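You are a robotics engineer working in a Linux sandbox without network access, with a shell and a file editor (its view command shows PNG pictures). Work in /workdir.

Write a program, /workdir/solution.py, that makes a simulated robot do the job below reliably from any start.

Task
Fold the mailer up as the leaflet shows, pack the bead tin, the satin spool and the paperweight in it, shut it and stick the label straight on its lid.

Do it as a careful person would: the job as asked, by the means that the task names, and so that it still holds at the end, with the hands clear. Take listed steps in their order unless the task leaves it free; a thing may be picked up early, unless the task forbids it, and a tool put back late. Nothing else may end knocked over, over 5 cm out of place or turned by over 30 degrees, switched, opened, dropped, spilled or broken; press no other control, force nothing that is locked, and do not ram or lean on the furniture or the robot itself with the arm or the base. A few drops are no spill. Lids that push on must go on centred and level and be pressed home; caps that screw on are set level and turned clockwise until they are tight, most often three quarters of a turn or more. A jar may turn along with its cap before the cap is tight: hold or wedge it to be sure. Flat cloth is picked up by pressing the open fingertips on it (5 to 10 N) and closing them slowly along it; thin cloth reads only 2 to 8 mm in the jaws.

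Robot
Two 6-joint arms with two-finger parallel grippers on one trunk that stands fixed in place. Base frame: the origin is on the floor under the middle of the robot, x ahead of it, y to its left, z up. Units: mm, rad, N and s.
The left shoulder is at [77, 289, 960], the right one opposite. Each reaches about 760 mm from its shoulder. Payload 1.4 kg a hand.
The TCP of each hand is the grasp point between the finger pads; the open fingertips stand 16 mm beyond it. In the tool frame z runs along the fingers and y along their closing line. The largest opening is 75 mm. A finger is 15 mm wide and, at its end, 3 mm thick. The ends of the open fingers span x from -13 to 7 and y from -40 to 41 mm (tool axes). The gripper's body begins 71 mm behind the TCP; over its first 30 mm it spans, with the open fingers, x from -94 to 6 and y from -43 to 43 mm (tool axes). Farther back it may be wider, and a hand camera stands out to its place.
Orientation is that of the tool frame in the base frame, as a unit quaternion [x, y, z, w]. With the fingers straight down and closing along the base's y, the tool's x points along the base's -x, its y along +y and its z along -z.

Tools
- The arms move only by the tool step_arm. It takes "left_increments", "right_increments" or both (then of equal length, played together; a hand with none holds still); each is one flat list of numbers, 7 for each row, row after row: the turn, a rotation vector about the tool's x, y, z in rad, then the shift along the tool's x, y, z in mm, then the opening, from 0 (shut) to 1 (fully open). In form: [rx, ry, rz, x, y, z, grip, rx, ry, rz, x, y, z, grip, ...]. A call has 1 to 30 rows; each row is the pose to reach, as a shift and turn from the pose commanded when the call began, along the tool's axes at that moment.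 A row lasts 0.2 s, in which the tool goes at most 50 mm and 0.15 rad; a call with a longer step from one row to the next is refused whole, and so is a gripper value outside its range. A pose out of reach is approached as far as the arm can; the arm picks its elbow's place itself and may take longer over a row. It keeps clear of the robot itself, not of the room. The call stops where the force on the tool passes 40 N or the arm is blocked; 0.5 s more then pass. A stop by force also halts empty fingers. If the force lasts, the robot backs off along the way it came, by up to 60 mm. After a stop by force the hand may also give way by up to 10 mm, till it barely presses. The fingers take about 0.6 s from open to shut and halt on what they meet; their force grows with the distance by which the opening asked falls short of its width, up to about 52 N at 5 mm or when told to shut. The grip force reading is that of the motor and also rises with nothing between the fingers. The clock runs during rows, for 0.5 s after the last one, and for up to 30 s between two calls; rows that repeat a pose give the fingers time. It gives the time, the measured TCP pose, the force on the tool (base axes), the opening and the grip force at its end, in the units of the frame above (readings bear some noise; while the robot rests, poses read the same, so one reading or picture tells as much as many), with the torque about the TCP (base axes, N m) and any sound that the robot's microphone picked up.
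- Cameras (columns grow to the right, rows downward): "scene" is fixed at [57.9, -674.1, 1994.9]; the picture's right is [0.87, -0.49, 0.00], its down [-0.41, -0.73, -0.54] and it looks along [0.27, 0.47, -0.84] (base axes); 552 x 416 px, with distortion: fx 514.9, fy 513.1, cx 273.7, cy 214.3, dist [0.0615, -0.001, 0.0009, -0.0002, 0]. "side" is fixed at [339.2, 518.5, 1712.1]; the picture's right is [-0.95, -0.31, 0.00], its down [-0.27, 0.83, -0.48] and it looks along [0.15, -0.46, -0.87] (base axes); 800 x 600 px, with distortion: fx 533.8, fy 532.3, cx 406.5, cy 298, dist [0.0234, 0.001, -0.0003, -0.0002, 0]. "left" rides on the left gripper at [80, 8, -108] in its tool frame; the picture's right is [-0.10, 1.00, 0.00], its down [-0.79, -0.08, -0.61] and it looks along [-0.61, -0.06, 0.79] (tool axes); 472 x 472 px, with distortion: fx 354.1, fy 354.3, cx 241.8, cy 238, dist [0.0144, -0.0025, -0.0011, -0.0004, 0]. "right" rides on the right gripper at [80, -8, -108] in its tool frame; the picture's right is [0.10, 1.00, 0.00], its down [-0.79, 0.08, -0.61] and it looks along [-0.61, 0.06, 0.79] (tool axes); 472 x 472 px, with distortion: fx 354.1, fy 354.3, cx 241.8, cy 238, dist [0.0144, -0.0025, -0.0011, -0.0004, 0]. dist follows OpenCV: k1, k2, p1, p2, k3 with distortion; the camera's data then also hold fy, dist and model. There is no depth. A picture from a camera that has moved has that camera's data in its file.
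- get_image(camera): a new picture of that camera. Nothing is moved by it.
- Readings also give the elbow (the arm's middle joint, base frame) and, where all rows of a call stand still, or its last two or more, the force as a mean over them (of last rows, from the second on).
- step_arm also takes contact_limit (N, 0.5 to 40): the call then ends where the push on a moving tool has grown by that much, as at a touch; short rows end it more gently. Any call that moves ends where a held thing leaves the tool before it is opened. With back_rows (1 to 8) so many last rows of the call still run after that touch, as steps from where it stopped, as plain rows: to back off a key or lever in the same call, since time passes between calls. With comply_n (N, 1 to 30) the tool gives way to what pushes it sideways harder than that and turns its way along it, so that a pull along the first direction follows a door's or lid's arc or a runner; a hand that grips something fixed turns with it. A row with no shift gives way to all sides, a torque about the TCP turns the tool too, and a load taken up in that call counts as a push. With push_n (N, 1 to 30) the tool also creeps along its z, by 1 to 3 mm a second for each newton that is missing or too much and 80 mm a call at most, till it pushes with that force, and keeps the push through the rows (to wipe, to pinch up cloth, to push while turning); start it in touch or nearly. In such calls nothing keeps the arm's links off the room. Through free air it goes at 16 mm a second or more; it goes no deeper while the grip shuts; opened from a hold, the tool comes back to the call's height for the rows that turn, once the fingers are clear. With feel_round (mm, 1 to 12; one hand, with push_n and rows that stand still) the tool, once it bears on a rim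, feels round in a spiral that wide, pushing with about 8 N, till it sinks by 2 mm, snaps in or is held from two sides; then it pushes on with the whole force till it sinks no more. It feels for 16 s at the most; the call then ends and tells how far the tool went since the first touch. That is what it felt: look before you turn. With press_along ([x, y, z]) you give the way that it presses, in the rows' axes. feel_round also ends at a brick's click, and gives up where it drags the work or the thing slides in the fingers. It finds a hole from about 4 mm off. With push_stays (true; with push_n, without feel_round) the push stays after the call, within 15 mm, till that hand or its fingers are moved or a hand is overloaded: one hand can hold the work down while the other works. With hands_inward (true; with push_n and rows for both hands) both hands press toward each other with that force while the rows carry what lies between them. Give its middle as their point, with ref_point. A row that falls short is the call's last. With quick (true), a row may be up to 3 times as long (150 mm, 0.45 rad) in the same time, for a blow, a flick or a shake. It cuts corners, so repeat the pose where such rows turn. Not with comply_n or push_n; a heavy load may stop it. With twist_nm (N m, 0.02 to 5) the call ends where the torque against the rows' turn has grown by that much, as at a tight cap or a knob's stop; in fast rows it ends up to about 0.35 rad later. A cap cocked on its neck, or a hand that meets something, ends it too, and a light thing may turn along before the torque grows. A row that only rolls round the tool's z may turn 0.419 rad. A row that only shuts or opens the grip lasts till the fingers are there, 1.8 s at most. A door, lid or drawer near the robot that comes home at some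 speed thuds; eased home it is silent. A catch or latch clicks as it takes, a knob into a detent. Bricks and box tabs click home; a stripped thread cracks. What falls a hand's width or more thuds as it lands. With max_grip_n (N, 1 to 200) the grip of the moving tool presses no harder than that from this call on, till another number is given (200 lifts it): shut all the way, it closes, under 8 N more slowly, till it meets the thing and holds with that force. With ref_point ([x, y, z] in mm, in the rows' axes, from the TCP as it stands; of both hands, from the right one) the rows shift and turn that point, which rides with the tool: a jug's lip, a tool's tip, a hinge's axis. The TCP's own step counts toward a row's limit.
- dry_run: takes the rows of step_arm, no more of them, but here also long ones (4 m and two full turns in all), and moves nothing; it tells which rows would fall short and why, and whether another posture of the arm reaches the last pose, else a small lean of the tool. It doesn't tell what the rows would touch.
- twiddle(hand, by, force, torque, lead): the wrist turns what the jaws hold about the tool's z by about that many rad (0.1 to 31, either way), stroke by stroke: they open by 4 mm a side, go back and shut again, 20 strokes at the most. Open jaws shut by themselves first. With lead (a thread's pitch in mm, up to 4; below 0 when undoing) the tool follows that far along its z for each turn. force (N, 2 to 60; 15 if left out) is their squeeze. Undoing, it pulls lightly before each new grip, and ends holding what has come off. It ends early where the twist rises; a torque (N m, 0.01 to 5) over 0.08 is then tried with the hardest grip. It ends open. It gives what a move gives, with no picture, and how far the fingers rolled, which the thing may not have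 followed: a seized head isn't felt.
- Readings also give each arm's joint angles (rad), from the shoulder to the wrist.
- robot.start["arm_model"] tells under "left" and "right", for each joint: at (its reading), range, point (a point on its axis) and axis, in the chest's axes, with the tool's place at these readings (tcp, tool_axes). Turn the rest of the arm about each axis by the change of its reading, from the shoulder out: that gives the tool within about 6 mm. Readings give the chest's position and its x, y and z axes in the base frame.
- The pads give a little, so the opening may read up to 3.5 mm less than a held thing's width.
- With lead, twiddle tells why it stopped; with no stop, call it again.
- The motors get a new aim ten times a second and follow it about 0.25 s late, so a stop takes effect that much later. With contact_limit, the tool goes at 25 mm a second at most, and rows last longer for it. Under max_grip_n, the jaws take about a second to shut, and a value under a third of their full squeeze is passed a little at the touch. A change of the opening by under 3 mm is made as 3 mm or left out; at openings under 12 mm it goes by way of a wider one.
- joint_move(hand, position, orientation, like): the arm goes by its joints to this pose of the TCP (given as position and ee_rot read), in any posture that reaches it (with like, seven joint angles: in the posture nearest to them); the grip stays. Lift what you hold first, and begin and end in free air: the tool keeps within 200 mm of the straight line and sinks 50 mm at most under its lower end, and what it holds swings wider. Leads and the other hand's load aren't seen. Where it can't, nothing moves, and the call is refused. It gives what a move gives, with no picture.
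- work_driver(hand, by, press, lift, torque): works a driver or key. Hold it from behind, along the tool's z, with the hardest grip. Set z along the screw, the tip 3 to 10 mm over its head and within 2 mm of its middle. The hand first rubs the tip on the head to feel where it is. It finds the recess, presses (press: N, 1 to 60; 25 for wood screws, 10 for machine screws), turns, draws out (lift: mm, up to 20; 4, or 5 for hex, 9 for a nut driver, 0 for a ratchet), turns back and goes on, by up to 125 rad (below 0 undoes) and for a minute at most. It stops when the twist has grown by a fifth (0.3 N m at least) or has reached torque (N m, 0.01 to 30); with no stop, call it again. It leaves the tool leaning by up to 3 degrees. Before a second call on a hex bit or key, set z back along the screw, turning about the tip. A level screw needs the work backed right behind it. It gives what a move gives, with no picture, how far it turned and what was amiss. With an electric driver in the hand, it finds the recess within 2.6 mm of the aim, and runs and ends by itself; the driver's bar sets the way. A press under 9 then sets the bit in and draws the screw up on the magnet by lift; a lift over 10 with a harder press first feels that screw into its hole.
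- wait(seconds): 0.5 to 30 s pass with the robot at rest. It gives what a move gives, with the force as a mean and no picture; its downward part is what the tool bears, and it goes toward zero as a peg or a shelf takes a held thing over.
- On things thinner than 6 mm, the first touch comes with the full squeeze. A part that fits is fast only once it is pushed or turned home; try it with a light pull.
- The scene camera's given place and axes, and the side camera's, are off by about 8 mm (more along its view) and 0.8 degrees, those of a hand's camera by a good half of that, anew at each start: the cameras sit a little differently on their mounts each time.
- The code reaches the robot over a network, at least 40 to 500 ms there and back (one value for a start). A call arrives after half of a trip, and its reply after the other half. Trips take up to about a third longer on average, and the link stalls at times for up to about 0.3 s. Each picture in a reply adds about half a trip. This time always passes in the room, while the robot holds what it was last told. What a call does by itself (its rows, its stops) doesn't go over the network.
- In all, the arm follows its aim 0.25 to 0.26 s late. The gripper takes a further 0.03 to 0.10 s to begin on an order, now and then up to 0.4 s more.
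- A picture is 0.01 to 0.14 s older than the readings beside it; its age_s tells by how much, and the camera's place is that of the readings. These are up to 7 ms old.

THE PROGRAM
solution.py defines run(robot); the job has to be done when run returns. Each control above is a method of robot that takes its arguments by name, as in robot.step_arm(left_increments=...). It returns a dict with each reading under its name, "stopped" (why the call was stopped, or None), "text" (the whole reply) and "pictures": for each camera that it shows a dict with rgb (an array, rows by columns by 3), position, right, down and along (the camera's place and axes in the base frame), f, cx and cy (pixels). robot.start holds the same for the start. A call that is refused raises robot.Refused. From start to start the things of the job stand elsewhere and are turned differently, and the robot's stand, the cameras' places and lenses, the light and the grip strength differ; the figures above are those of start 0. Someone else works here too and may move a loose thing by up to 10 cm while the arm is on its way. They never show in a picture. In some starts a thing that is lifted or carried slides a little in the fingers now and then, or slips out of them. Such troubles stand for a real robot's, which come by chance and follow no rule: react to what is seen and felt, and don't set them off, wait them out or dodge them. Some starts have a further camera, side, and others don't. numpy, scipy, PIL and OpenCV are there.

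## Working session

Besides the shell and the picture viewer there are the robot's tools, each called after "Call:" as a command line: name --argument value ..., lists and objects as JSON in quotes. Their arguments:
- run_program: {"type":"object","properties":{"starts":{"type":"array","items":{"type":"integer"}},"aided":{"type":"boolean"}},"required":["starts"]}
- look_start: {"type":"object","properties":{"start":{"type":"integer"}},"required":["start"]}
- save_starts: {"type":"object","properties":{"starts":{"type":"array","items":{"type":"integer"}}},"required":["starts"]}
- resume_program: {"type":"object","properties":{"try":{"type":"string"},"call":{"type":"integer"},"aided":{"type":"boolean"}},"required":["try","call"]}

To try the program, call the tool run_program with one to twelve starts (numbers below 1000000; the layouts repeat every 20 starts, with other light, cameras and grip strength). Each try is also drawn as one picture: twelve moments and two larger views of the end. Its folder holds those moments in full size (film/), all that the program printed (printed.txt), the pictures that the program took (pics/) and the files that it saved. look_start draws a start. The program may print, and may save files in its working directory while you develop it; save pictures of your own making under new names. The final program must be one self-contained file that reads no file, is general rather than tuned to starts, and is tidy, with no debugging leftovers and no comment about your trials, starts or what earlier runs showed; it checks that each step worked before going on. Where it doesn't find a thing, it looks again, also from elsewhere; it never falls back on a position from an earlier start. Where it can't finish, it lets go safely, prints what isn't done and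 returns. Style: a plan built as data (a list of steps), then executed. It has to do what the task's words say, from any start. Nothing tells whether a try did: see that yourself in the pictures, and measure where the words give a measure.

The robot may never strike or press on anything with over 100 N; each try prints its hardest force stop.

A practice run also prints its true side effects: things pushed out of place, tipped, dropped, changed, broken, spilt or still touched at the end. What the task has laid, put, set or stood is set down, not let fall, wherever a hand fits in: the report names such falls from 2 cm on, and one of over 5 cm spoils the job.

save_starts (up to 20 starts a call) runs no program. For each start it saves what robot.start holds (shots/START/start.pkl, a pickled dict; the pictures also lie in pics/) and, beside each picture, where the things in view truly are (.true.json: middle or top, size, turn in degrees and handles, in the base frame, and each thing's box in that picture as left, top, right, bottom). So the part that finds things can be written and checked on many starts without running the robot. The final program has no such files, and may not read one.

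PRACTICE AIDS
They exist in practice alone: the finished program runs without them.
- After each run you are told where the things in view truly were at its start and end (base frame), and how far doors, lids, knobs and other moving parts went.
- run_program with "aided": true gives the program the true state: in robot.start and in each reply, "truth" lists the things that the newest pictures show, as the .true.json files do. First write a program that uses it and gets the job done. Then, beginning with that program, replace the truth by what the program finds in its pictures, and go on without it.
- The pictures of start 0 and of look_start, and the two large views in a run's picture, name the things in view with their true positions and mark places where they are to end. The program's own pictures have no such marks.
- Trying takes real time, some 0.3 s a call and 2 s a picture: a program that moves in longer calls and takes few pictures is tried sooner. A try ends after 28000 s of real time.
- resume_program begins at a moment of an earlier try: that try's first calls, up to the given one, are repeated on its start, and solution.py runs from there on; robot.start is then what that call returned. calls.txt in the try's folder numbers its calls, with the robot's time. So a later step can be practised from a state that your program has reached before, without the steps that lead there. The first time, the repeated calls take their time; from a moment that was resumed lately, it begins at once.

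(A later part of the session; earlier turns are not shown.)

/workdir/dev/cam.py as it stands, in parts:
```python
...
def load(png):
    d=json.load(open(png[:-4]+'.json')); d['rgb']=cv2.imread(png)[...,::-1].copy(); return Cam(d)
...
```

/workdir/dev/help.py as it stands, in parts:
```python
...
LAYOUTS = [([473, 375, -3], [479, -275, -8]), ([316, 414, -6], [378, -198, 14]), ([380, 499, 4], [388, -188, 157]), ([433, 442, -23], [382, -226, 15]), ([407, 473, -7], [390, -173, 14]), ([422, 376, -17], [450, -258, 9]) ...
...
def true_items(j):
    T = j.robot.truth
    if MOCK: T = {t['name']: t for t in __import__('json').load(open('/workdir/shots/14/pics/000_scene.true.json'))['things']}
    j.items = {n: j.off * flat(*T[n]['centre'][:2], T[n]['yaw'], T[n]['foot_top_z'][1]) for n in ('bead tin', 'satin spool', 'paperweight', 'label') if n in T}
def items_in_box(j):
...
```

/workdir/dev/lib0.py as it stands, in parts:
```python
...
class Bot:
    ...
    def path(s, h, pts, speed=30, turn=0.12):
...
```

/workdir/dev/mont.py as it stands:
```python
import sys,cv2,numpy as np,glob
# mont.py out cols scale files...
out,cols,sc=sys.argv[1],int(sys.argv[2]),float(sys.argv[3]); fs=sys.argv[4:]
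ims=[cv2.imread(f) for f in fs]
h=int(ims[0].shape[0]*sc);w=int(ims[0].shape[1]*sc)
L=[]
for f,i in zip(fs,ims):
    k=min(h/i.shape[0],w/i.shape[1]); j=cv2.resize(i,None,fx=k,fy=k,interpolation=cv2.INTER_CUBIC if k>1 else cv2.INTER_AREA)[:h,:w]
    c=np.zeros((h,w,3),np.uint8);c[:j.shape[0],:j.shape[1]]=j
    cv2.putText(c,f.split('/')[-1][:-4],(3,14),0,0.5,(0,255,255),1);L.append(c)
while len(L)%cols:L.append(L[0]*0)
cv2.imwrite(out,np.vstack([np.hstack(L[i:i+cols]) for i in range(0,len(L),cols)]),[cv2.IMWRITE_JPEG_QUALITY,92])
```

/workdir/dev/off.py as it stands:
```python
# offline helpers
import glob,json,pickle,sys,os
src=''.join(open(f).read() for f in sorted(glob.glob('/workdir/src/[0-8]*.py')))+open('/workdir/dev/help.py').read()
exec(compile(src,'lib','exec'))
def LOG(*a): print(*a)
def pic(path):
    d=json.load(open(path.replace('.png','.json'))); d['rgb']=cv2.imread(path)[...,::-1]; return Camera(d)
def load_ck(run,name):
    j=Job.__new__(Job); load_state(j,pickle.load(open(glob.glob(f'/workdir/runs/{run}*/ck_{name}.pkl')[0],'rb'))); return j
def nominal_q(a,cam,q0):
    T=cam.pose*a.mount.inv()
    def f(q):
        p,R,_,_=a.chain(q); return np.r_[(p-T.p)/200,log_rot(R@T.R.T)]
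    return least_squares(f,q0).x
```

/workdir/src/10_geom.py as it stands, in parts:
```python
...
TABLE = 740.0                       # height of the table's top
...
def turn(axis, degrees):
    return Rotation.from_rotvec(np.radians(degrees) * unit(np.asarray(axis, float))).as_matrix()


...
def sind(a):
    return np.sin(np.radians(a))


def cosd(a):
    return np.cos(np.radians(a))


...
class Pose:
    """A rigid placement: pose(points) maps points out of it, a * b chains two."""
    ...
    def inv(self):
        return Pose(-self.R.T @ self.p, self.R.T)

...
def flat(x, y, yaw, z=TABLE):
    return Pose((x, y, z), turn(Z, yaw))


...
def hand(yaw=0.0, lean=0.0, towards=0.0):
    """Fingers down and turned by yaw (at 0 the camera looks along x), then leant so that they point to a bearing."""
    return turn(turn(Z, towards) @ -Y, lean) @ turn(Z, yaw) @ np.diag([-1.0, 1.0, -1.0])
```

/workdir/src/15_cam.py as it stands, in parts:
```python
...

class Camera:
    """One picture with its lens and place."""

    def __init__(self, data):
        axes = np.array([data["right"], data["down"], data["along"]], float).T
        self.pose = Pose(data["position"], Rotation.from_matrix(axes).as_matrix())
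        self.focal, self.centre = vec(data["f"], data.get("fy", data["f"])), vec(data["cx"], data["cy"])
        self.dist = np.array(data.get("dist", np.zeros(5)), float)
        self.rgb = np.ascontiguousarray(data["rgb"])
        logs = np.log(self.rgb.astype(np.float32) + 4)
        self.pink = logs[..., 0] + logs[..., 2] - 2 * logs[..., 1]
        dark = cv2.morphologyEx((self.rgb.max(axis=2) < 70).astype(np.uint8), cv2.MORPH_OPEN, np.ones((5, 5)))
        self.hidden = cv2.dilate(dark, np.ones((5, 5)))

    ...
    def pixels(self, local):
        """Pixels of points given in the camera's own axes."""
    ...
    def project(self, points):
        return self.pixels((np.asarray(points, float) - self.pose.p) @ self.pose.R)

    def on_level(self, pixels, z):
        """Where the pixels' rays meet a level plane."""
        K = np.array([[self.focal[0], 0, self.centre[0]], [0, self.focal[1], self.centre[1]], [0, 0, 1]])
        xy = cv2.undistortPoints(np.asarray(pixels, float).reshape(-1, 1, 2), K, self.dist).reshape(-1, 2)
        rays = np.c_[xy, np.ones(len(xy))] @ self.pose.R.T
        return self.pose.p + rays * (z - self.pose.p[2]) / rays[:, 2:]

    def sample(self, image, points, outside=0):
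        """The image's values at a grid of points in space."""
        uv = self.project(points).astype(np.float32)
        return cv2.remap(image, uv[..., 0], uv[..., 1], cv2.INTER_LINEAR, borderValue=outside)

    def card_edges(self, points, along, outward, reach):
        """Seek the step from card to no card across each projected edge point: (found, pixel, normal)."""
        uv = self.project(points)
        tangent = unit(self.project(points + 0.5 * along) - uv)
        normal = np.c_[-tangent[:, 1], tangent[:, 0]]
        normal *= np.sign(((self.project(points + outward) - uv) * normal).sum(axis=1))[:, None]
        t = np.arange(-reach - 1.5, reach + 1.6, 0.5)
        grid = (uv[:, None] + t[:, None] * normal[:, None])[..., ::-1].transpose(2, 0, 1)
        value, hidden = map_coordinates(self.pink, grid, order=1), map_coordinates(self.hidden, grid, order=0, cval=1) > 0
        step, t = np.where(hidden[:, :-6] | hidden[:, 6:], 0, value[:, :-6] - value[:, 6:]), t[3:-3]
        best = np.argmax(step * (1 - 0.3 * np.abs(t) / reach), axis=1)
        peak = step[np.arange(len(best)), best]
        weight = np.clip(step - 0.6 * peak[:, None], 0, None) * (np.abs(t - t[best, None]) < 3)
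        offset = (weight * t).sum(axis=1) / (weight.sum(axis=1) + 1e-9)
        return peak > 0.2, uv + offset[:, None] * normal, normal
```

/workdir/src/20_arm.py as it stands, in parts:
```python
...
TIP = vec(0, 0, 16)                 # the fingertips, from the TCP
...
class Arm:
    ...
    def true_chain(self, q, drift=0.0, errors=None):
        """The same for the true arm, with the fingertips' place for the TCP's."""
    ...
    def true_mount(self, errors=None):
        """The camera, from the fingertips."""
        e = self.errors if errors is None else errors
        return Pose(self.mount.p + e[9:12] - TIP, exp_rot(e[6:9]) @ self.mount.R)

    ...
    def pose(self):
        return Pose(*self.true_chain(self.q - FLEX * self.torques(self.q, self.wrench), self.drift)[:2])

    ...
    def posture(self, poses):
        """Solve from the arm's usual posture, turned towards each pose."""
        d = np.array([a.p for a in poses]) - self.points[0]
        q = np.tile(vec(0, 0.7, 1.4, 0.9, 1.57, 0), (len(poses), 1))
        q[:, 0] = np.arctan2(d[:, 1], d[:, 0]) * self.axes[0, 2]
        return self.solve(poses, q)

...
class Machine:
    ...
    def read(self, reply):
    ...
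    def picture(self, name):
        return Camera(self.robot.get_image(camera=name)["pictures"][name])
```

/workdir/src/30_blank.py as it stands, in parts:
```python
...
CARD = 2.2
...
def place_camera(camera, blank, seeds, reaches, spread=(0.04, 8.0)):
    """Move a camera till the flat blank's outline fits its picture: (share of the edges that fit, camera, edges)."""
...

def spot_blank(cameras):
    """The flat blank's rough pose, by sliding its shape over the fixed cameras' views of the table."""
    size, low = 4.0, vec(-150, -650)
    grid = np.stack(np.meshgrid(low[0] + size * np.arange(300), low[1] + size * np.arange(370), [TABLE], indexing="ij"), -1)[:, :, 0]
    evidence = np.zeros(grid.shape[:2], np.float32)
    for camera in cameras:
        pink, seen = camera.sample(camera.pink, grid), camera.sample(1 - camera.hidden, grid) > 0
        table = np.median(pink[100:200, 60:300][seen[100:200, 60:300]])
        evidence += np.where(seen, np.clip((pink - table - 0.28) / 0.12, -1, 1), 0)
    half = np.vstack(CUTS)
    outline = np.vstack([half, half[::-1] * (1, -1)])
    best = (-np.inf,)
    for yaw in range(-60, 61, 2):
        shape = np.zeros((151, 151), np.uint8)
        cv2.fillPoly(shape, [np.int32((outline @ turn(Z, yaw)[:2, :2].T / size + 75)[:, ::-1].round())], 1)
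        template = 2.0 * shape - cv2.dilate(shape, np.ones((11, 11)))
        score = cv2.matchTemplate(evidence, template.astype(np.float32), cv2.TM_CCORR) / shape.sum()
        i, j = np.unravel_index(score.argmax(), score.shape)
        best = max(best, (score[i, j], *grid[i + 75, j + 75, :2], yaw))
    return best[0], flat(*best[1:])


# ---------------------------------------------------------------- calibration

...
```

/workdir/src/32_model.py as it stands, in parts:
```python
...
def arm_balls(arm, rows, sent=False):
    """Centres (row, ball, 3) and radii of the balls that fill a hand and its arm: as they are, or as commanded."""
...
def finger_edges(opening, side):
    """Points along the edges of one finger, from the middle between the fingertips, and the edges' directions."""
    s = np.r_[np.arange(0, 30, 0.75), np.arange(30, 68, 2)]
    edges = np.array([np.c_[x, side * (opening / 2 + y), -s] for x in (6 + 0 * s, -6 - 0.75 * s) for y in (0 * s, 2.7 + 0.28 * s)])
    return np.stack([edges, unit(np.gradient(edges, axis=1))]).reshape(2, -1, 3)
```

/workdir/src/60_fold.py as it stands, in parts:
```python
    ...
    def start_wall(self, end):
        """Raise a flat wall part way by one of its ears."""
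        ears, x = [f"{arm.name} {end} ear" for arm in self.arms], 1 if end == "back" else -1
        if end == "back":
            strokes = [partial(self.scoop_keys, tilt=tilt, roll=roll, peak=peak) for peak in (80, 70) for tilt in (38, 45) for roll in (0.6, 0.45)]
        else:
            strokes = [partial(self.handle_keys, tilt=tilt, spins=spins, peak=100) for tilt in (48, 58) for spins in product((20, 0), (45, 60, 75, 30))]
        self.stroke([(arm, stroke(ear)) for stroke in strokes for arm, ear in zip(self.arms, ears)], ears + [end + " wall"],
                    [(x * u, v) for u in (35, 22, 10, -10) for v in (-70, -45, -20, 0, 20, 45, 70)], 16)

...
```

```bash
cd /workdir && sed -i 's/peak=peak) for peak in (80, 70) for tilt in (38, 45) for roll in (0.6, 0.45)\]/peak=76) for tilt in (38, 32, 45) for roll in (0.6, 0.52, 0.45)]/' src/60_fold.py && export OMP_NUM_THREADS=1 OPENBLAS_NUM_THREADS=1; nohup python3 dev/feas.py sb sf lb rb lbe lfe sr str sl > /tmp/feas1.txt 2>&1 & 
cd /workdir; export OMP_NUM_THREADS=1 OPENBLAS_NUM_THREADS=1; nohup python3 dev/feas.py rr rl rf rbe rfe tk wl wr sh > /tmp/feas2.txt 2>&1 &
cd /workdir; python3 dev/mont.py v/m.jpg 3 0.9 $(for s in 9 17 16; do ls runs/081_start$s/pics/*scene.png | tail -1; done)  $(for s in 9 17 16; do ls runs/081_start$s/pics/*scene.png | sed -n 2p; done)
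```

```text
(no output)
```

View /workdir/v/m.jpg

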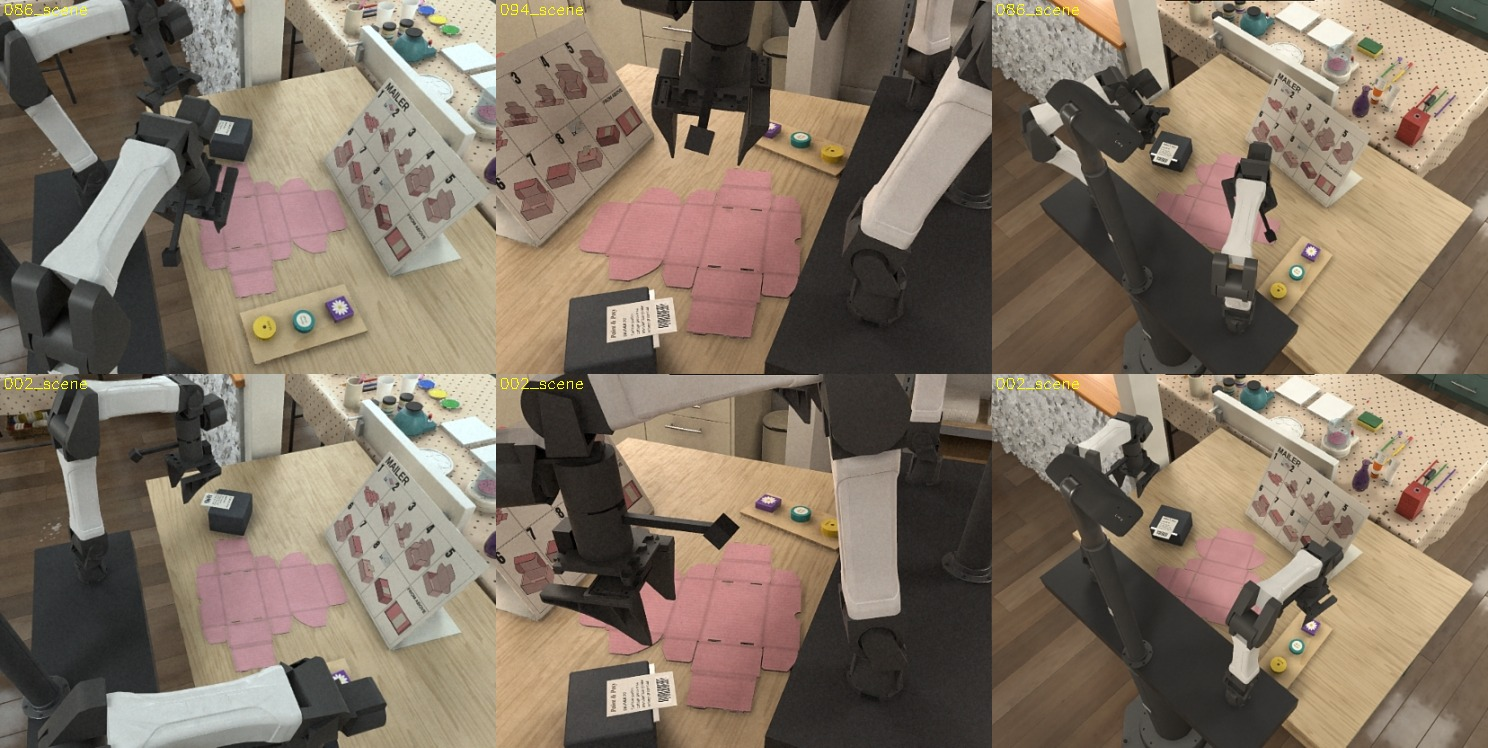

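```bash
cd /workdir && cat >> dev/off.py <<'E'
def views(run, j, which=None):
    """calibrated cameras of all pictures of a run: (name, number, camera)"""
    out=[]
    for f in sorted(glob.glob(glob.glob(f'/workdir/runs/{run}*')[0]+'/pics/*.png')):
        n,name=os.path.basename(f)[:-4].split('_')
        if int(n)==0 or (which and not which(int(n))): continue
        c=pic(f)
        if name in j.fixed: c.pose=j.fixed[name]
        else:
            a=getattr(j,name); q=nominal_q(a,c,a.posture([c.pose*a.mount.inv()*Pose(TIP)])[0][0]); c.pose=Pose(*a.true_chain(q)[:2])*a.true_mount()
        out.append((name,int(n),c))
    return out
E
cat > /tmp/t1.py <<'E'
exec(open('/workdir/dev/off.py').read())
rows=[]
for s in (9,17,16,13):
    j=load_ck(f'081_start{s}/' if 0 else f'081_start{s}','look'); V=views(f'081_start{s}',j)
    ims=[]
    for z in (TABLE,815):
        g=np.stack(np.meshgrid(950-2.5*np.arange(330),680-2.5*np.arange(450),[z],indexing='ij'),-1)[:,:,0]
        st=[]
        for name,n,c in V:
            im=c.sample(c.rgb.astype(np.float32),g,(np.nan,)*3); 
            loc=(g-c.pose.p)@c.pose.R; im[(loc[...,2]<50)|(np.hypot(loc[...,0],loc[...,1])>1.1*loc[...,2])]=np.nan
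            if name in('left','right'):
                uv=c.project(g); im[(uv[...,1]>185)&((np.abs(uv[...,0]-245)>78)|(uv[...,1]>350))]=np.nan
            st.append(im)
        ims.append(np.nan_to_num(np.nanmedian(st,axis=0)))
    rows.append(np.vstack(ims))
cv2.imwrite('/workdir/v/m.jpg',np.hstack(rows)[...,::-1])
E
sed -i "s#glob.glob(f'/workdir/runs/{run}\*/ck_{name}.pkl')\[0\]#rundir(run)+f'/ck_{name}.pkl'#; s#glob.glob(f'/workdir/runs/{run}\*')\[0\]#rundir(run)#" dev/off.py; cat >> dev/off.py <<'E'
def rundir(run): return f'/workdir/runs/{run}' if os.path.isdir(f'/workdir/runs/{run}') else glob.glob(f'/workdir/runs/{run}*')[0]
E
python3 /tmp/t1.py 2>&1 | grep -v -i warn | tail -3
```

```text
  ims.append(np.nan_to_num(np.nanmedian(st,axis=0)))
```

View /workdir/v/m.jpg

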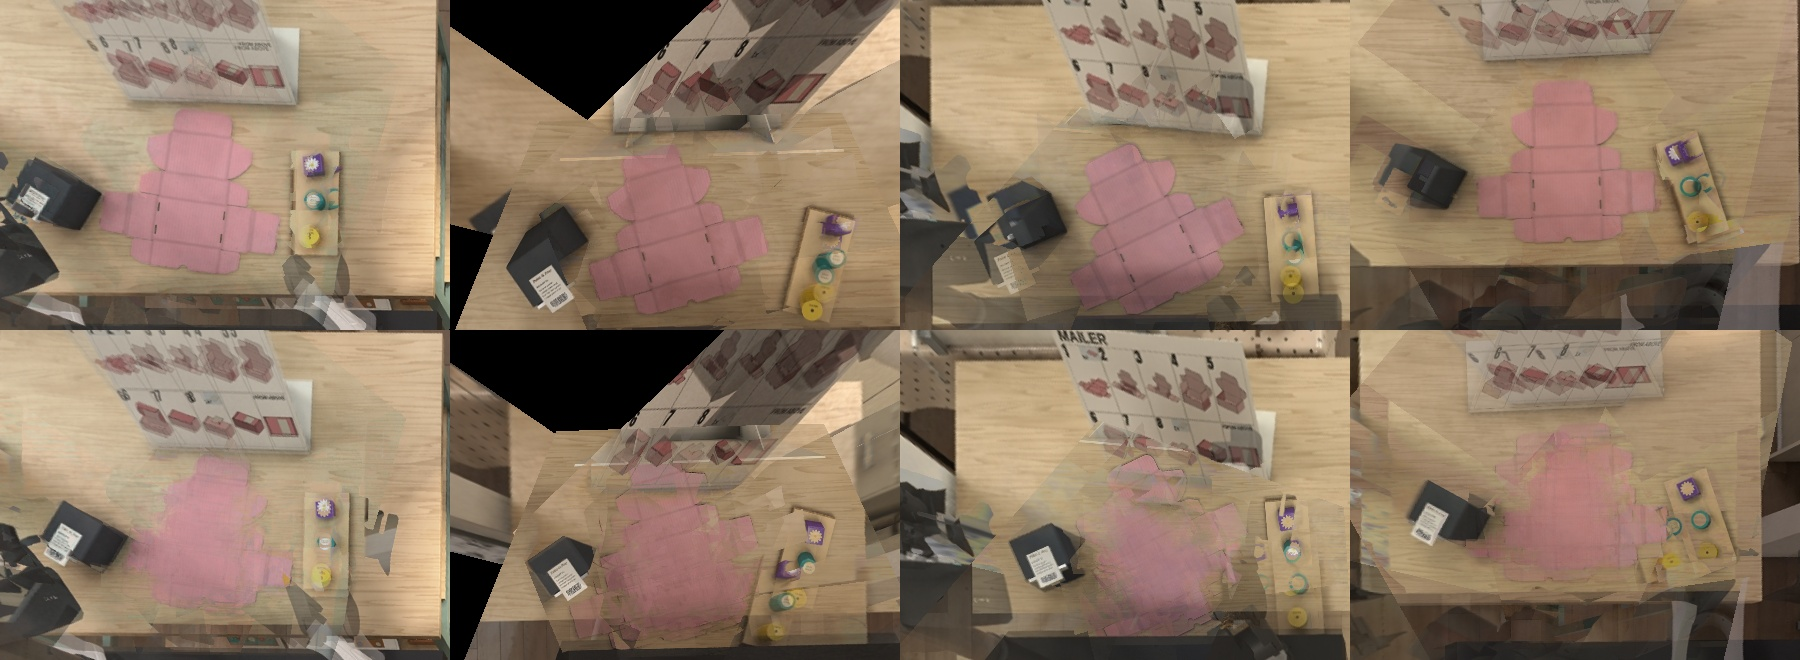

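```bash
sleep 420; cat /tmp/feas1.txt /tmp/feas2.txt
```

```text
sb x (340, 370, 400) yaw (-25, 0, 25) 4.6s each
   y= -40  19  9  7 |  6  5  6 |  6  6  6
   y=  90  14 10 14 |  6  6  6 |  6  6  6
   y= 210  19 10 11 |  6  6  6 |  6 99  6
sf x (340, 370, 400) yaw (-25, 0, 25) 6.7s each
   y= -40   4 99  5 |  5 99  5 |  5 16  5
   y=  90   4 99  5 |  5 22  5 |  5  6  5
   y= 210   6 30 99 | 26 19 99 | 30 29 99
lb x (340, 370, 400) yaw (-25, 0, 25) 5.4s each
   y= -40   2  5  2 |  3  8  3 |  3  9  3
   y=  90   2  6  3 |  2  8  3 |  3  8  3
   y= 210   2  7  3 |  2 13  4 |  3 37  7
rr x (340, 370, 400) yaw (-25, 0, 25) 1.1s each
   y= -40  99 16  0 | 99  6  0 | 27  1 99
   y=  90  99  9  3 | 99  1  0 | 25  2 99
   y= 210  99  8  7 | 99  3  3 | 99  3 99
rl x (340, 370, 400) yaw (-25, 0, 25) 1.0s each
   y= -40   5 13 99 | 99  4 35 | 99  1  6
   y=  90  99 11 99 | 99  1 33 | 99  1  6
   y= 210  99 14 99 | 99  0 31 | 99  0  4
rf x (340, 370, 400) yaw (-25, 0, 25) 8.1s each
   y= -40   4  5  3 |  2  2  2 |  2  2  1
   y=  90   3  5  3 |  2  3  2 |  2  2  2
   y= 210   3  5  4 |  2  2  3 |  2  2  2
rbe x (340, 370, 400) yaw (-25, 0, 25) 5.7s each
   y= -40  15  9  9 | 14 10  9 | 14 10 10
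   y=  90  22  8  9 | 15  8 11 | 14  9 11
   y= 210  18 13 12 | 18 13 12 | 18 13 16
```

```bash
cd /workdir && cat > /tmp/t1.py <<'E'
import glob,json,cv2,numpy as np
exec(open('/workdir/dev/off.py').read())
from collections import defaultdict
D=defaultdict(list)
for s in range(20):
    T={}
    for f in glob.glob(f'/workdir/shots/{s}/pics/*.true.json'):
        for t in json.load(open(f))['things']: T[t['name']]=t
    for f in glob.glob(f'/workdir/shots/{s}/pics/*.true.json'):
        c=pic(f.replace('.true.json','.png')); L=np.log(c.rgb.astype(np.float32)+4); F=np.dstack([L[...,0]-L[...,1],L[...,2]-L[...,1],L[...,1]])
        m=np.array(T['mailer']['centre'])
        g=np.stack(np.meshgrid(m[0]+np.arange(-100,250,5),m[1]+np.arange(-330,330,5),[740.],indexing='ij'),-1)[:,:,0]
        v=c.sample(F,g,(np.nan,)*3).reshape(-1,3); v=v[(v[:,2]>4.3)]
        if len(v)<500: continue
        k=v[:,0]+v[:,1]; w=np.median(v[k<np.percentile(k,40)],axis=0); D['wood'].append(w)
        D['card'].append(np.median(v[k>w[0]+w[1]+.4],axis=0)-w)
        for t in json.load(open(f))['things']:
            if t['name'] in('bead tin','satin spool','paperweight'):
                l,u,r,b=[int(round(x)) for x in t['box']]; p=(F[max(u,0):b,max(l,0):r]-w).reshape(-1,3); p=p[p[:,2]>-1.6]
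                if len(p)<60: continue
                key={'bead tin':-p[:,0],'satin spool':-p[:,1],'paperweight':p[:,1]}[t['name']]
                D[t['name']].append(np.median(p[key>np.percentile(key,80)],axis=0))
np.set_printoptions(precision=2)
for k,v in D.items(): print(k,len(v),*np.nanpercentile(v,(0,10,50,90,100),axis=0).T)
E
python3 /tmp/t1.py 2>&1 | grep -v -i warn; cat /tmp/feas1.txt /tmp/feas2.txt | grep -A3 -E '^(rb|lbe|lfe|sr|str|sl|rfe|tk|wl|wr|sh) '
```

```text
Traceback (most recent call last):
  File "/tmp/t1.py", line 19, in <module>
    l,u,r,b=[int(round(x)) for x in t['box']]; p=(F[max(u,0):b,max(l,0):r]-w).reshape(-1,3); p=p[p[:,2]>-1.6]
                                    ~^^^^^^^
KeyError: 'box'
```

```bash
cd /workdir && python3 -c "
import json
d=json.load(open('shots/3/pics/000_scene.true.json')); print({k:(v if k!='things' else 0) for k,v in d.items()})" | cut -c1-400; sed -i "s/for t in json.load(open(f))\['things'\]:\n            if/XX/; s/l,u,r,b=\[int(round(x)) for x in t\['box'\]\]/uv=c.project(t['centre']); h=c.focal[0]*34\/np.linalg.norm(c.pose.p-t['centre']); l,u,r,b=[int(round(x)) for x in (*(uv-h),*(uv+h))]/" /tmp/t1.py; python3 /tmp/t1.py 2>&1 | grep -v -i warn; cat /tmp/feas1.txt /tmp/feas2.txt | tail -n +13 | head -20; ps aux | grep feas | head -3
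```

```text
{'time_s': 0.0, 'things': 0}
  return _methods._mean(a, axis=axis, dtype=dtype,
  ret = um.true_divide(
wood 76 [0.08 0.12 0.16 0.2  0.24] [-0.34 -0.29 -0.25 -0.2  -0.17] [4.83 4.91 5.04 5.2  5.4 ]
card 76 [0.15 0.17 0.18 0.19 0.21] [0.22 0.24 0.26 0.28 0.28] [-0.28 -0.17 -0.12 -0.05  0.15]
bead tin 76 [-1.09 -0.84 -0.58 -0.    0.18] [-0.03  0.02  0.18  0.22  0.24] [-1.25 -1.12 -0.2   0.    0.33]
satin spool 76 [-0.12 -0.02  0.03  0.1   0.19] [-1.07 -0.83 -0.6   0.17  0.26] [-1.34 -0.3  -0.08  0.16  0.21]
paperweight 75 [-0.13 -0.08  0.18  0.25  0.33] [0.02 0.22 0.59 0.84 1.01] [-1.41 -1.16 -0.72 -0.04  0.32]
rr x (340, 370, 400) yaw (-25, 0, 25) 1.1s each
   y= -40  99 16  0 | 99  6  0 | 27  1 99
   y=  90  99  9  3 | 99  1  0 | 25  2 99
   y= 210  99  8  7 | 99  3  3 | 99  3 99
rl x (340, 370, 400) yaw (-25, 0, 25) 1.0s each
   y= -40   5 13 99 | 99  4 35 | 99  1  6
   y=  90  99 11 99 | 99  1 33 | 99  1  6
   y= 210  99 14 99 | 99  0 31 | 99  0  4
rf x (340, 370, 400) yaw (-25, 0, 25) 8.1s each
   y= -40   4  5  3 |  2  2  2 |  2  2  1
   y=  90   3  5  3 |  2  3  2 |  2  2  2
   y= 210   3  5  4 |  2  2  3 |  2  2  2
rbe x (340, 370, 400) yaw (-25, 0, 25) 5.7s each
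   y= -40  15  9  9 | 14 10  9 | 14 10 10
   y=  90  22  8  9 | 15  8 11 | 14  9 11
   y= 210  18 13 12 | 18 13 12 | 18 13 16
agent    12155  0.0  0.0   4320  2684 ?        S    06:31   0:00 grep feas
```

```bash
cd /workdir && python3 - <<'E'
s=open('src/15_cam.py').read()
s=s.replace('''        self.pink = logs[..., 0] + logs[..., 2] - 2 * logs[..., 1]
''','''        self.tint = np.dstack([logs[..., 0] - logs[..., 1], logs[..., 2] - logs[..., 1], logs[..., 1]])    # red, blue, light
        self.pink = self.tint[..., 0] + self.tint[..., 1]
        self.free = np.ones(self.pink.shape, np.uint8)      # where the robot does not stand in the picture
''')
s=s.replace('''    def card_edges(''','''    def balance(self, wood):
        """Take tints from that of the bare table."""
        self.tint, self.pink = self.tint - wood, self.pink - wood[0] - wood[1]

    def wood(self, y):
        """The tint of the bare table, from what the picture shows of it round a strip along x."""
        grid = level_grid(TABLE)[35:115, (int(y) + 330) // 4:(int(y) + 970) // 4]
        tints = self.sample(self.tint, grid)[self.sample(self.free & (1 - self.hidden), grid) > 0]
        pink = tints[:, 0] + tints[:, 1]
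        return np.median(tints[pink < np.percentile(pink, 15) + 0.2], axis=0) if len(pink) > 100 else None

    def card_edges(''')
s=s.replace('''class Camera:''','''CELL = 4.0                          # of maps of the table


def level_grid(z):
    return np.stack(np.meshgrid(120 + CELL * np.arange(200), -650 + CELL * np.arange(350), [z], indexing="ij"), -1)[:, :, 0]


class Camera:''')
open('src/15_cam.py','w').write(s)
s=open('src/30_blank.py').read()
a=s.index('def spot_blank'); b=s.index('# ---------------------------------------------------------------- calibration')
s=s[:a]+s[b:]
open('src/30_blank.py','w').write(s)
E
cat > src/34_find.py <<'E'


# ---------------------------------------------------------------- finding things

BOARD, ITEM, FEEDER = 9.0, 18.0, 75.0       # heights
ROUND = [(cosd(a), sind(a)) for a in range(0, 360, 15)]
ITEMS = {"paperweight": 24 * np.array([(1, 1), (1, -1), (-1, -1), (-1, 1)]), "satin spool": 25 * np.array(ROUND), "bead tin": 24 * np.array(ROUND)}
LABEL = np.array([(45, 30), (45, -30), (-45, -30), (-45, 30)])
# How like each thing a pixel is, from -1 to 1 once clipped, by how much redder, bluer and lighter it is than the table.
LOOKS = {"mailer": lambda red, blue, light: (red + blue - 0.26) / 0.12,
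         "leaflet": lambda red, blue, light: np.minimum(blue - 0.1, 0.1 - red) / 0.06,
         "feeder": lambda red, blue, light: np.minimum(-light - 0.7, blue) / 0.2,
         "label": lambda red, blue, light: np.minimum((light + 0.45) / 0.2, (blue - 0.1) / 0.05),
         "bead tin": lambda red, blue, light: (-red - 0.42) / 0.2,
         "satin spool": lambda red, blue, light: (-blue - 0.36) / 0.2,
         "paperweight": lambda red, blue, light: (blue - 0.54) / 0.15}


def likeness(camera, name):
    return np.clip(LOOKS[name](*camera.tint.transpose(2, 0, 1)), -1, 1)


def hide_robot(camera, arms):
    """Mark where the arms stand in a picture."""
    for arm in arms:
        pose = arm.pose
        body = [(x, y, z) for x in (-94, 8) for y in (-62, 62) for z in (-84, -100)]
        own = np.linalg.norm((pose * arm.true_mount()).p - camera.pose.p) < 30
        for part in [finger_edges(arm.opening, side)[0] for side in (-1, 1)] + [body] if own else []:
            hull = cv2.convexHull(np.int32(camera.project(pose(part))))
            cv2.fillPoly(camera.free, [hull], 0)
            cv2.polylines(camera.free, [hull], True, 0, 14)
        centres, radii = arm_balls(arm, [(arm.q, arm.grip)])
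        for centre, radius in zip(camera.pose.inv()(centres[0]), radii + 14) if not own else []:
            if centre[2] > 100:
                cv2.circle(camera.free, camera.pixels(centre).astype(int).tolist(), int(camera.focal[0] * radius / centre[2]), 0, -1)
    camera.free[[0, -1]] = camera.free[:, [0, -1]] = 0


def spot(cameras, name, z, outline, yaws, rim=20, allowed=None):
    """Slide an outline over a map of what the pictures show at a height: (how well it fits at best, its pose there)."""
    grid = level_grid(z)
    seen = np.array([camera.sample(camera.free, grid) for camera in cameras], np.float32)
    evidence = (seen * [camera.sample(likeness(camera, name), grid) for camera in cameras]).sum(axis=0) / (seen.sum(axis=0) + 0.3)
    half, best = int((np.linalg.norm(outline, axis=1).max() + rim) / CELL), (-np.inf,)
    for yaw in yaws:
        shape, corners = np.zeros((2 * half + 1,) * 2, np.float32), np.int32((outline @ turn(Z, yaw)[:2, :2].T / CELL + half)[:, ::-1].round())
        cv2.polylines(shape, [corners], False, -1, int(2 * rim / CELL))
        cv2.fillPoly(shape, [corners], 1)
        shape = np.where(shape > 0, 1 / np.sum(shape > 0), shape / np.sum(shape < 0)).astype(np.float32)
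        score = cv2.filter2D(evidence, -1, shape, borderType=cv2.BORDER_CONSTANT) / 2
        score[~allowed(grid) if allowed else ()] *= allowed is None
        i, j = np.unravel_index(score.argmax(), score.shape)
        best = max(best, (score[i, j], *grid[i, j, :2], yaw))
    return best[0], flat(*best[1:], z)
E
cat > /tmp/t1.py <<'E'
exec(open('/workdir/dev/off.py').read())
def survey(run):
    j=load_ck(run,'look'); V=views(run,j); C=[]
    for a in j.arms: a.opening=75; a.grip=1
    last=max(n for _,n,_ in V); qs={a:a.q for a in j.arms}
    for name,n,c in V:
        if n<=3 and name in j.fixed:
            for a in j.arms: a.q=a.posture([Pose((300,a.side*430,960),hand(a.side*10))])[0][0]
        elif n>last-2-len(j.fixed):
            for a in j.arms: a.q=qs[a]
        else: continue
        hide_robot(c,j.arms); w=c.wood(j.middle)
        if w is not None: c.balance(w); C.append(c)
    return j,C
if __name__=='__main__':
  ims=[]
  for s in (9,15,1,3,13,17,7,16):
    j,C=survey(f'081_start{s}'); T={}
    for f in glob.glob(f'/workdir/shots/{s}/pics/*.true.json'):
        for t in json.load(open(f))['things']: T[t['name']]=t
    sc,P=spot(C,'leaflet',TABLE,np.array([(60,205),(0,205),(0,-205),(60,-205)]),range(-20,21,2),30,lambda g:g[...,0]>j.box.p[0]+200)
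    o=f'{s} n{len(C)} leaf {sc:.2f} {P.p[:2]} {P.yaw:.0f}'
    sc,P=spot(C,'feeder',TABLE+FEEDER,60*np.array([(1,1),(1,-1),(-1,-1),(-1,1),(1,1)]),range(-45,45,10),20,lambda g:(g[...,0]>240)&(g[...,0]<600))
    o+=f' feed {sc:.2f} {P.p[:2]-LAYOUTS[s][0][:2]} {P.yaw-LAYOUTS[s][0][2]:.0f}'
    for n in ITEMS:
        sc,P=spot(C,n,TABLE+22,26*np.array(ROUND+ROUND[:1]),[0],14,lambda g:g[...,0]<680); o+=f' {n[:3]} {sc:.2f} {P.p[:2]-T[n]["centre"][:2]}'
    print(o)
    if s in(9,17): ims+=[cv2.resize(c.rgb//2+c.rgb//2*c.free[...,None],(400,360)) for c in C[-3:]]
  cv2.imwrite('/workdir/v/m.jpg',np.vstack([np.hstack(ims[:3]),np.hstack(ims[3:])])[...,::-1])
E
cp /tmp/t1.py dev/survey.py; python3 /tmp/t1.py
```

```text
9 n6 leaf 0.44 [700. 214.] -2 feed 0.49 [-52. -89.] 5 pap 0.21 [-23.  -2.] sat 0.48 [-23.  -4.] bea 0.22 [-23.  -2.]
15 n6 leaf 0.46 [724. -30.] 4 feed 0.37 [   6. -106.] -10 pap 0.32 [ 5. -3.] sat 0.67 [ 5. -6.] bea 0.32 [ 1. -6.]
1 n6 leaf 0.41 [656. 130.] 8 feed 0.25 [ 56. -76.] 1 pap 0.31 [1. 4.] sat 0.70 [ 1. -3.] bea 0.35 [1. 1.]
3 n6 leaf 0.54 [676. 126.] -2 feed 0.35 [-45. -88.] -2 pap 0.33 [6. 1.] sat 0.74 [ 5. -5.] bea 0.31 [ 9. -3.]
13 n5 leaf 0.55 [808. 142.] 2 feed 0.35 [-14. -61.] 4 pap 0.36 [6. 8.] sat 0.25 [6. 3.] bea 0.25 [-192.  860.]
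17 n6 leaf 0.38 [628.  66.] 2 feed 0.28 [ 35. -47.] -49 pap 0.29 [-4. -8.] sat 0.63 [ -8. -16.] bea 0.36 [ -6. -11.]
7 n6 leaf 0.47 [648. 126.] 0 feed 0.33 [49.  4.] 3 pap 0.39 [-1. 11.] sat 0.63 [-5.  0.] bea 0.40 [-5.  7.]
16 n6 leaf 0.33 [620.  42.] 0 feed 0.29 [ 63. -61.] 12 pap 0.35 [12.  6.] sat 0.72 [12.  2.] bea 0.35 [12.  5.]
```

View /workdir/v/m.jpg

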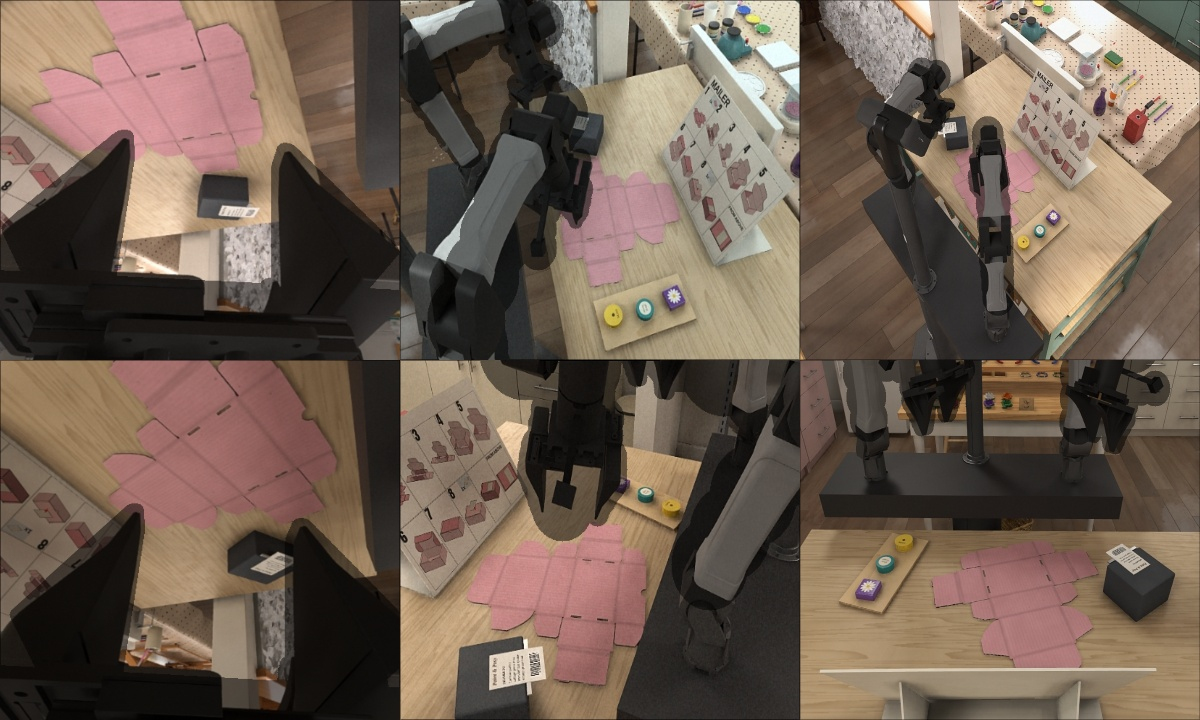

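```bash
sleep 400; cat /tmp/feas1.txt | tail -n +13; cat /tmp/feas2.txt | tail -n +17
```

```text
rb x (340, 370, 400) yaw (-25, 0, 25) 6.9s each
   y= -40   1 13  1 |  6 40  6 | 10 33 11
   y=  90   1 10 10 |  1 13 11 |  2 28 11
   y= 210   1 11 31 |  1 25 31 |  5 34 32
lbe x (340, 370, 400) yaw (-25, 0, 25) 3.8s each
   y= -40  10  9 15 | 10  9 14 | 11  9 14
   y=  90   8  9 13 |  9  9 13 | 29  9 10
   y= 210  11  7  9 | 19  7  9 | 37  7 10
lfe x (340, 370, 400) yaw (-25, 0, 25) 4.7s each
   y= -40   4  5 14 |  3  5  9 |  3  5  6
   y=  90   4  4 21 |  4  4 11 |  3  4  6
   y= 210   3  3  8 |  3  3  6 |  3  3  5
sr x (340, 370, 400) yaw (-25, 0, 25) 2.7s each
   y= -40  99 13 11 | 14 13 11 | 14 13 11
   y=  90  99 14 11 | 14 14 11 | 14 14 11
   y= 210  99 17 14 | 14 18 99 | 14 14 99
str x (340, 370, 400) yaw (-25, 0, 25) 0.1s each
   y= -40   2  2  1 |  2  2  1 |  2  2  1
   y=  90   1  1  1 |  1  1  2 |  1  2  2
   y= 210   1  1  1 |  1  1  1 |  1  1  1
sl x (340, 370, 400) yaw (-25, 0, 25) 1.9s each
   y= -40  11 13 26 | 11 14 17 | 99 15 17
   y=  90  11 13 23 | 11 11 15 | 11 13 17
   y= 210  11 11 22 | 11 11 17 | 99 17 17
rfe x (340, 370, 400) yaw (-25, 0, 25) 7.6s each
   y= -40  49  8  3 | 11  5  3 |  7  5  3
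   y=  90  42 11  5 | 11  5  4 | 11  5  3
   y= 210  38 11  5 | 11  6  5 | 11  5  5
tk x (340, 370, 400) yaw (-25, 0, 25) 14.9s each
   y= -40  28 16 19 | 28 16 28 | 28 16 28
   y=  90  28 16 16 | 28 16 28 | 28 16 28
   y= 210  28 28 99 | 28 28 99 | 28 28 99
```

```bash
cd /workdir && cat > /tmp/t2.py <<'E'
exec(open('/workdir/dev/survey.py').read().split("if __name__")[0])
ims=[]
for s in (9,16,3):
    j,C=survey(f'081_start{s}')
    sc,P=spot(C,'leaflet',TABLE,np.array([(60,205),(0,205),(0,-205),(60,-205)]),range(-20,21,2),30,lambda g:g[...,0]>j.box.p[0]+200)
    c=C[0]; im=c.rgb.copy()
    for lean,col in ((10,(255,0,0)),(20,(0,255,0))):
        F=P*Pose((0,0,0),turn(Y,lean)); cv2.polylines(im,[np.int32(c.project(F([(0,210,0),(0,210,300),(0,-210,300),(0,-210,0)])))],True,col,1)
    ims.append(im)
cv2.imwrite('/workdir/v/m.jpg',np.hstack(ims)[...,::-1])
E
python3 /tmp/t2.py; tail -n +25 /tmp/feas2.txt
```

```text
(no output)
```

View /workdir/v/m.jpg

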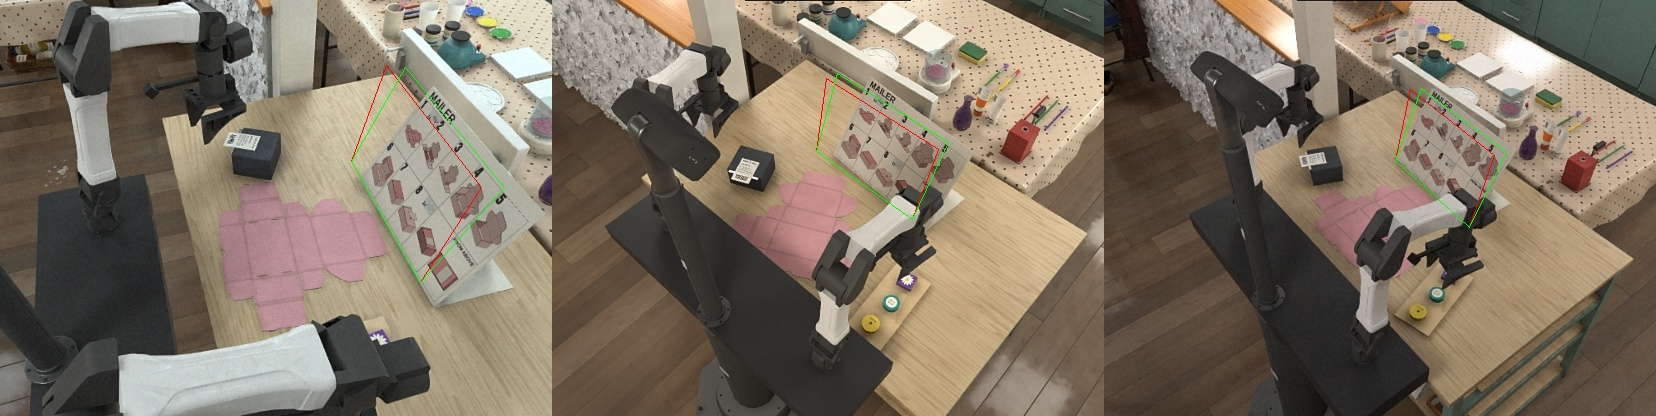

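```bash
cd /workdir && cat > /tmp/t2.py <<'E'
exec(open('/workdir/dev/off.py').read())
for s in (9,15,1,3,13,17,7,16):
    run=f'081_start{s}'; j=load_ck(run,'look'); o=''
    for a in j.arms:
        c=pic(sorted(glob.glob(rundir(run)+f'/pics/*{a.name}.png'))[-1]); c.pose=a.pose*a.true_mount()
        sh,p,(pts,pix,nor)=place_camera(c,j.box,[np.zeros(6)],(8,5,3))
        P=j.box(pts); d=c.on_level(p.project(P),TABLE+CARD)-P
        o+=f' | {a.name} {sh:.2f} px {(p.project(P)-c.project(P)).mean(0)} mm {d.mean(0)[:2]} sd {d.std(0)[:2]}'
    print(s,o)
E
python3 /tmp/t2.py; tail -n +25 /tmp/feas2.txt
```

```text
9  | left 0.92 px [ 1.  -0.5] mm [1.2 1.1] sd [0.2 0.3] | right 0.85 px [0.6 1.5] mm [0.8 2.9] sd [0.9 0.6]
15  | left 0.91 px [0.1 0.6] mm [ 1.1 -1.2] sd [0.8 0.6] | right 0.81 px [0.8 0.2] mm [-1.1  0.7] sd [0.3 0.6]
1  | left 0.85 px [ 0.7 -1.2] mm [0.3 2.2] sd [0.3 0.4] | right 0.85 px [-0.7 -0.8] mm [ 0.2 -1.7] sd [0.4 0.4]
3  | left 0.92 px [0.7 0.1] mm [1.  0.1] sd [0.2 0. ] | right 0.87 px [0.7 0.5] mm [-0.5  1.3] sd [0.4 0.3]
13  | left 0.89 px [-1.1  1.9] mm [ 0.2 -3.7] sd [0.7 1.3] | right 0.86 px [-0.1  0.8] mm [1.1 1.3] sd [0.7 0.2]
17  | left 0.89 px [-1.2  0.2] mm [-1.5 -0.8] sd [0.3 0.5] | right 0.92 px [ 0.7 -0.2] mm [-1.1 -0.1] sd [0.3 0.4]
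7  | left 0.85 px [2.4 1.6] mm [ 4.3 -1.8] sd [0.7 0.9] | right 0.86 px [-0.1 -0.2] mm [ 0.1 -0.5] sd [0.4 0.3]
16  | left 0.90 px [-0.5 -0.8] mm [-1.1  1.1] sd [0.1 0.3] | right 0.87 px [ 0.3 -1.2] mm [-1.3 -2. ] sd [0.3 0.8]
```

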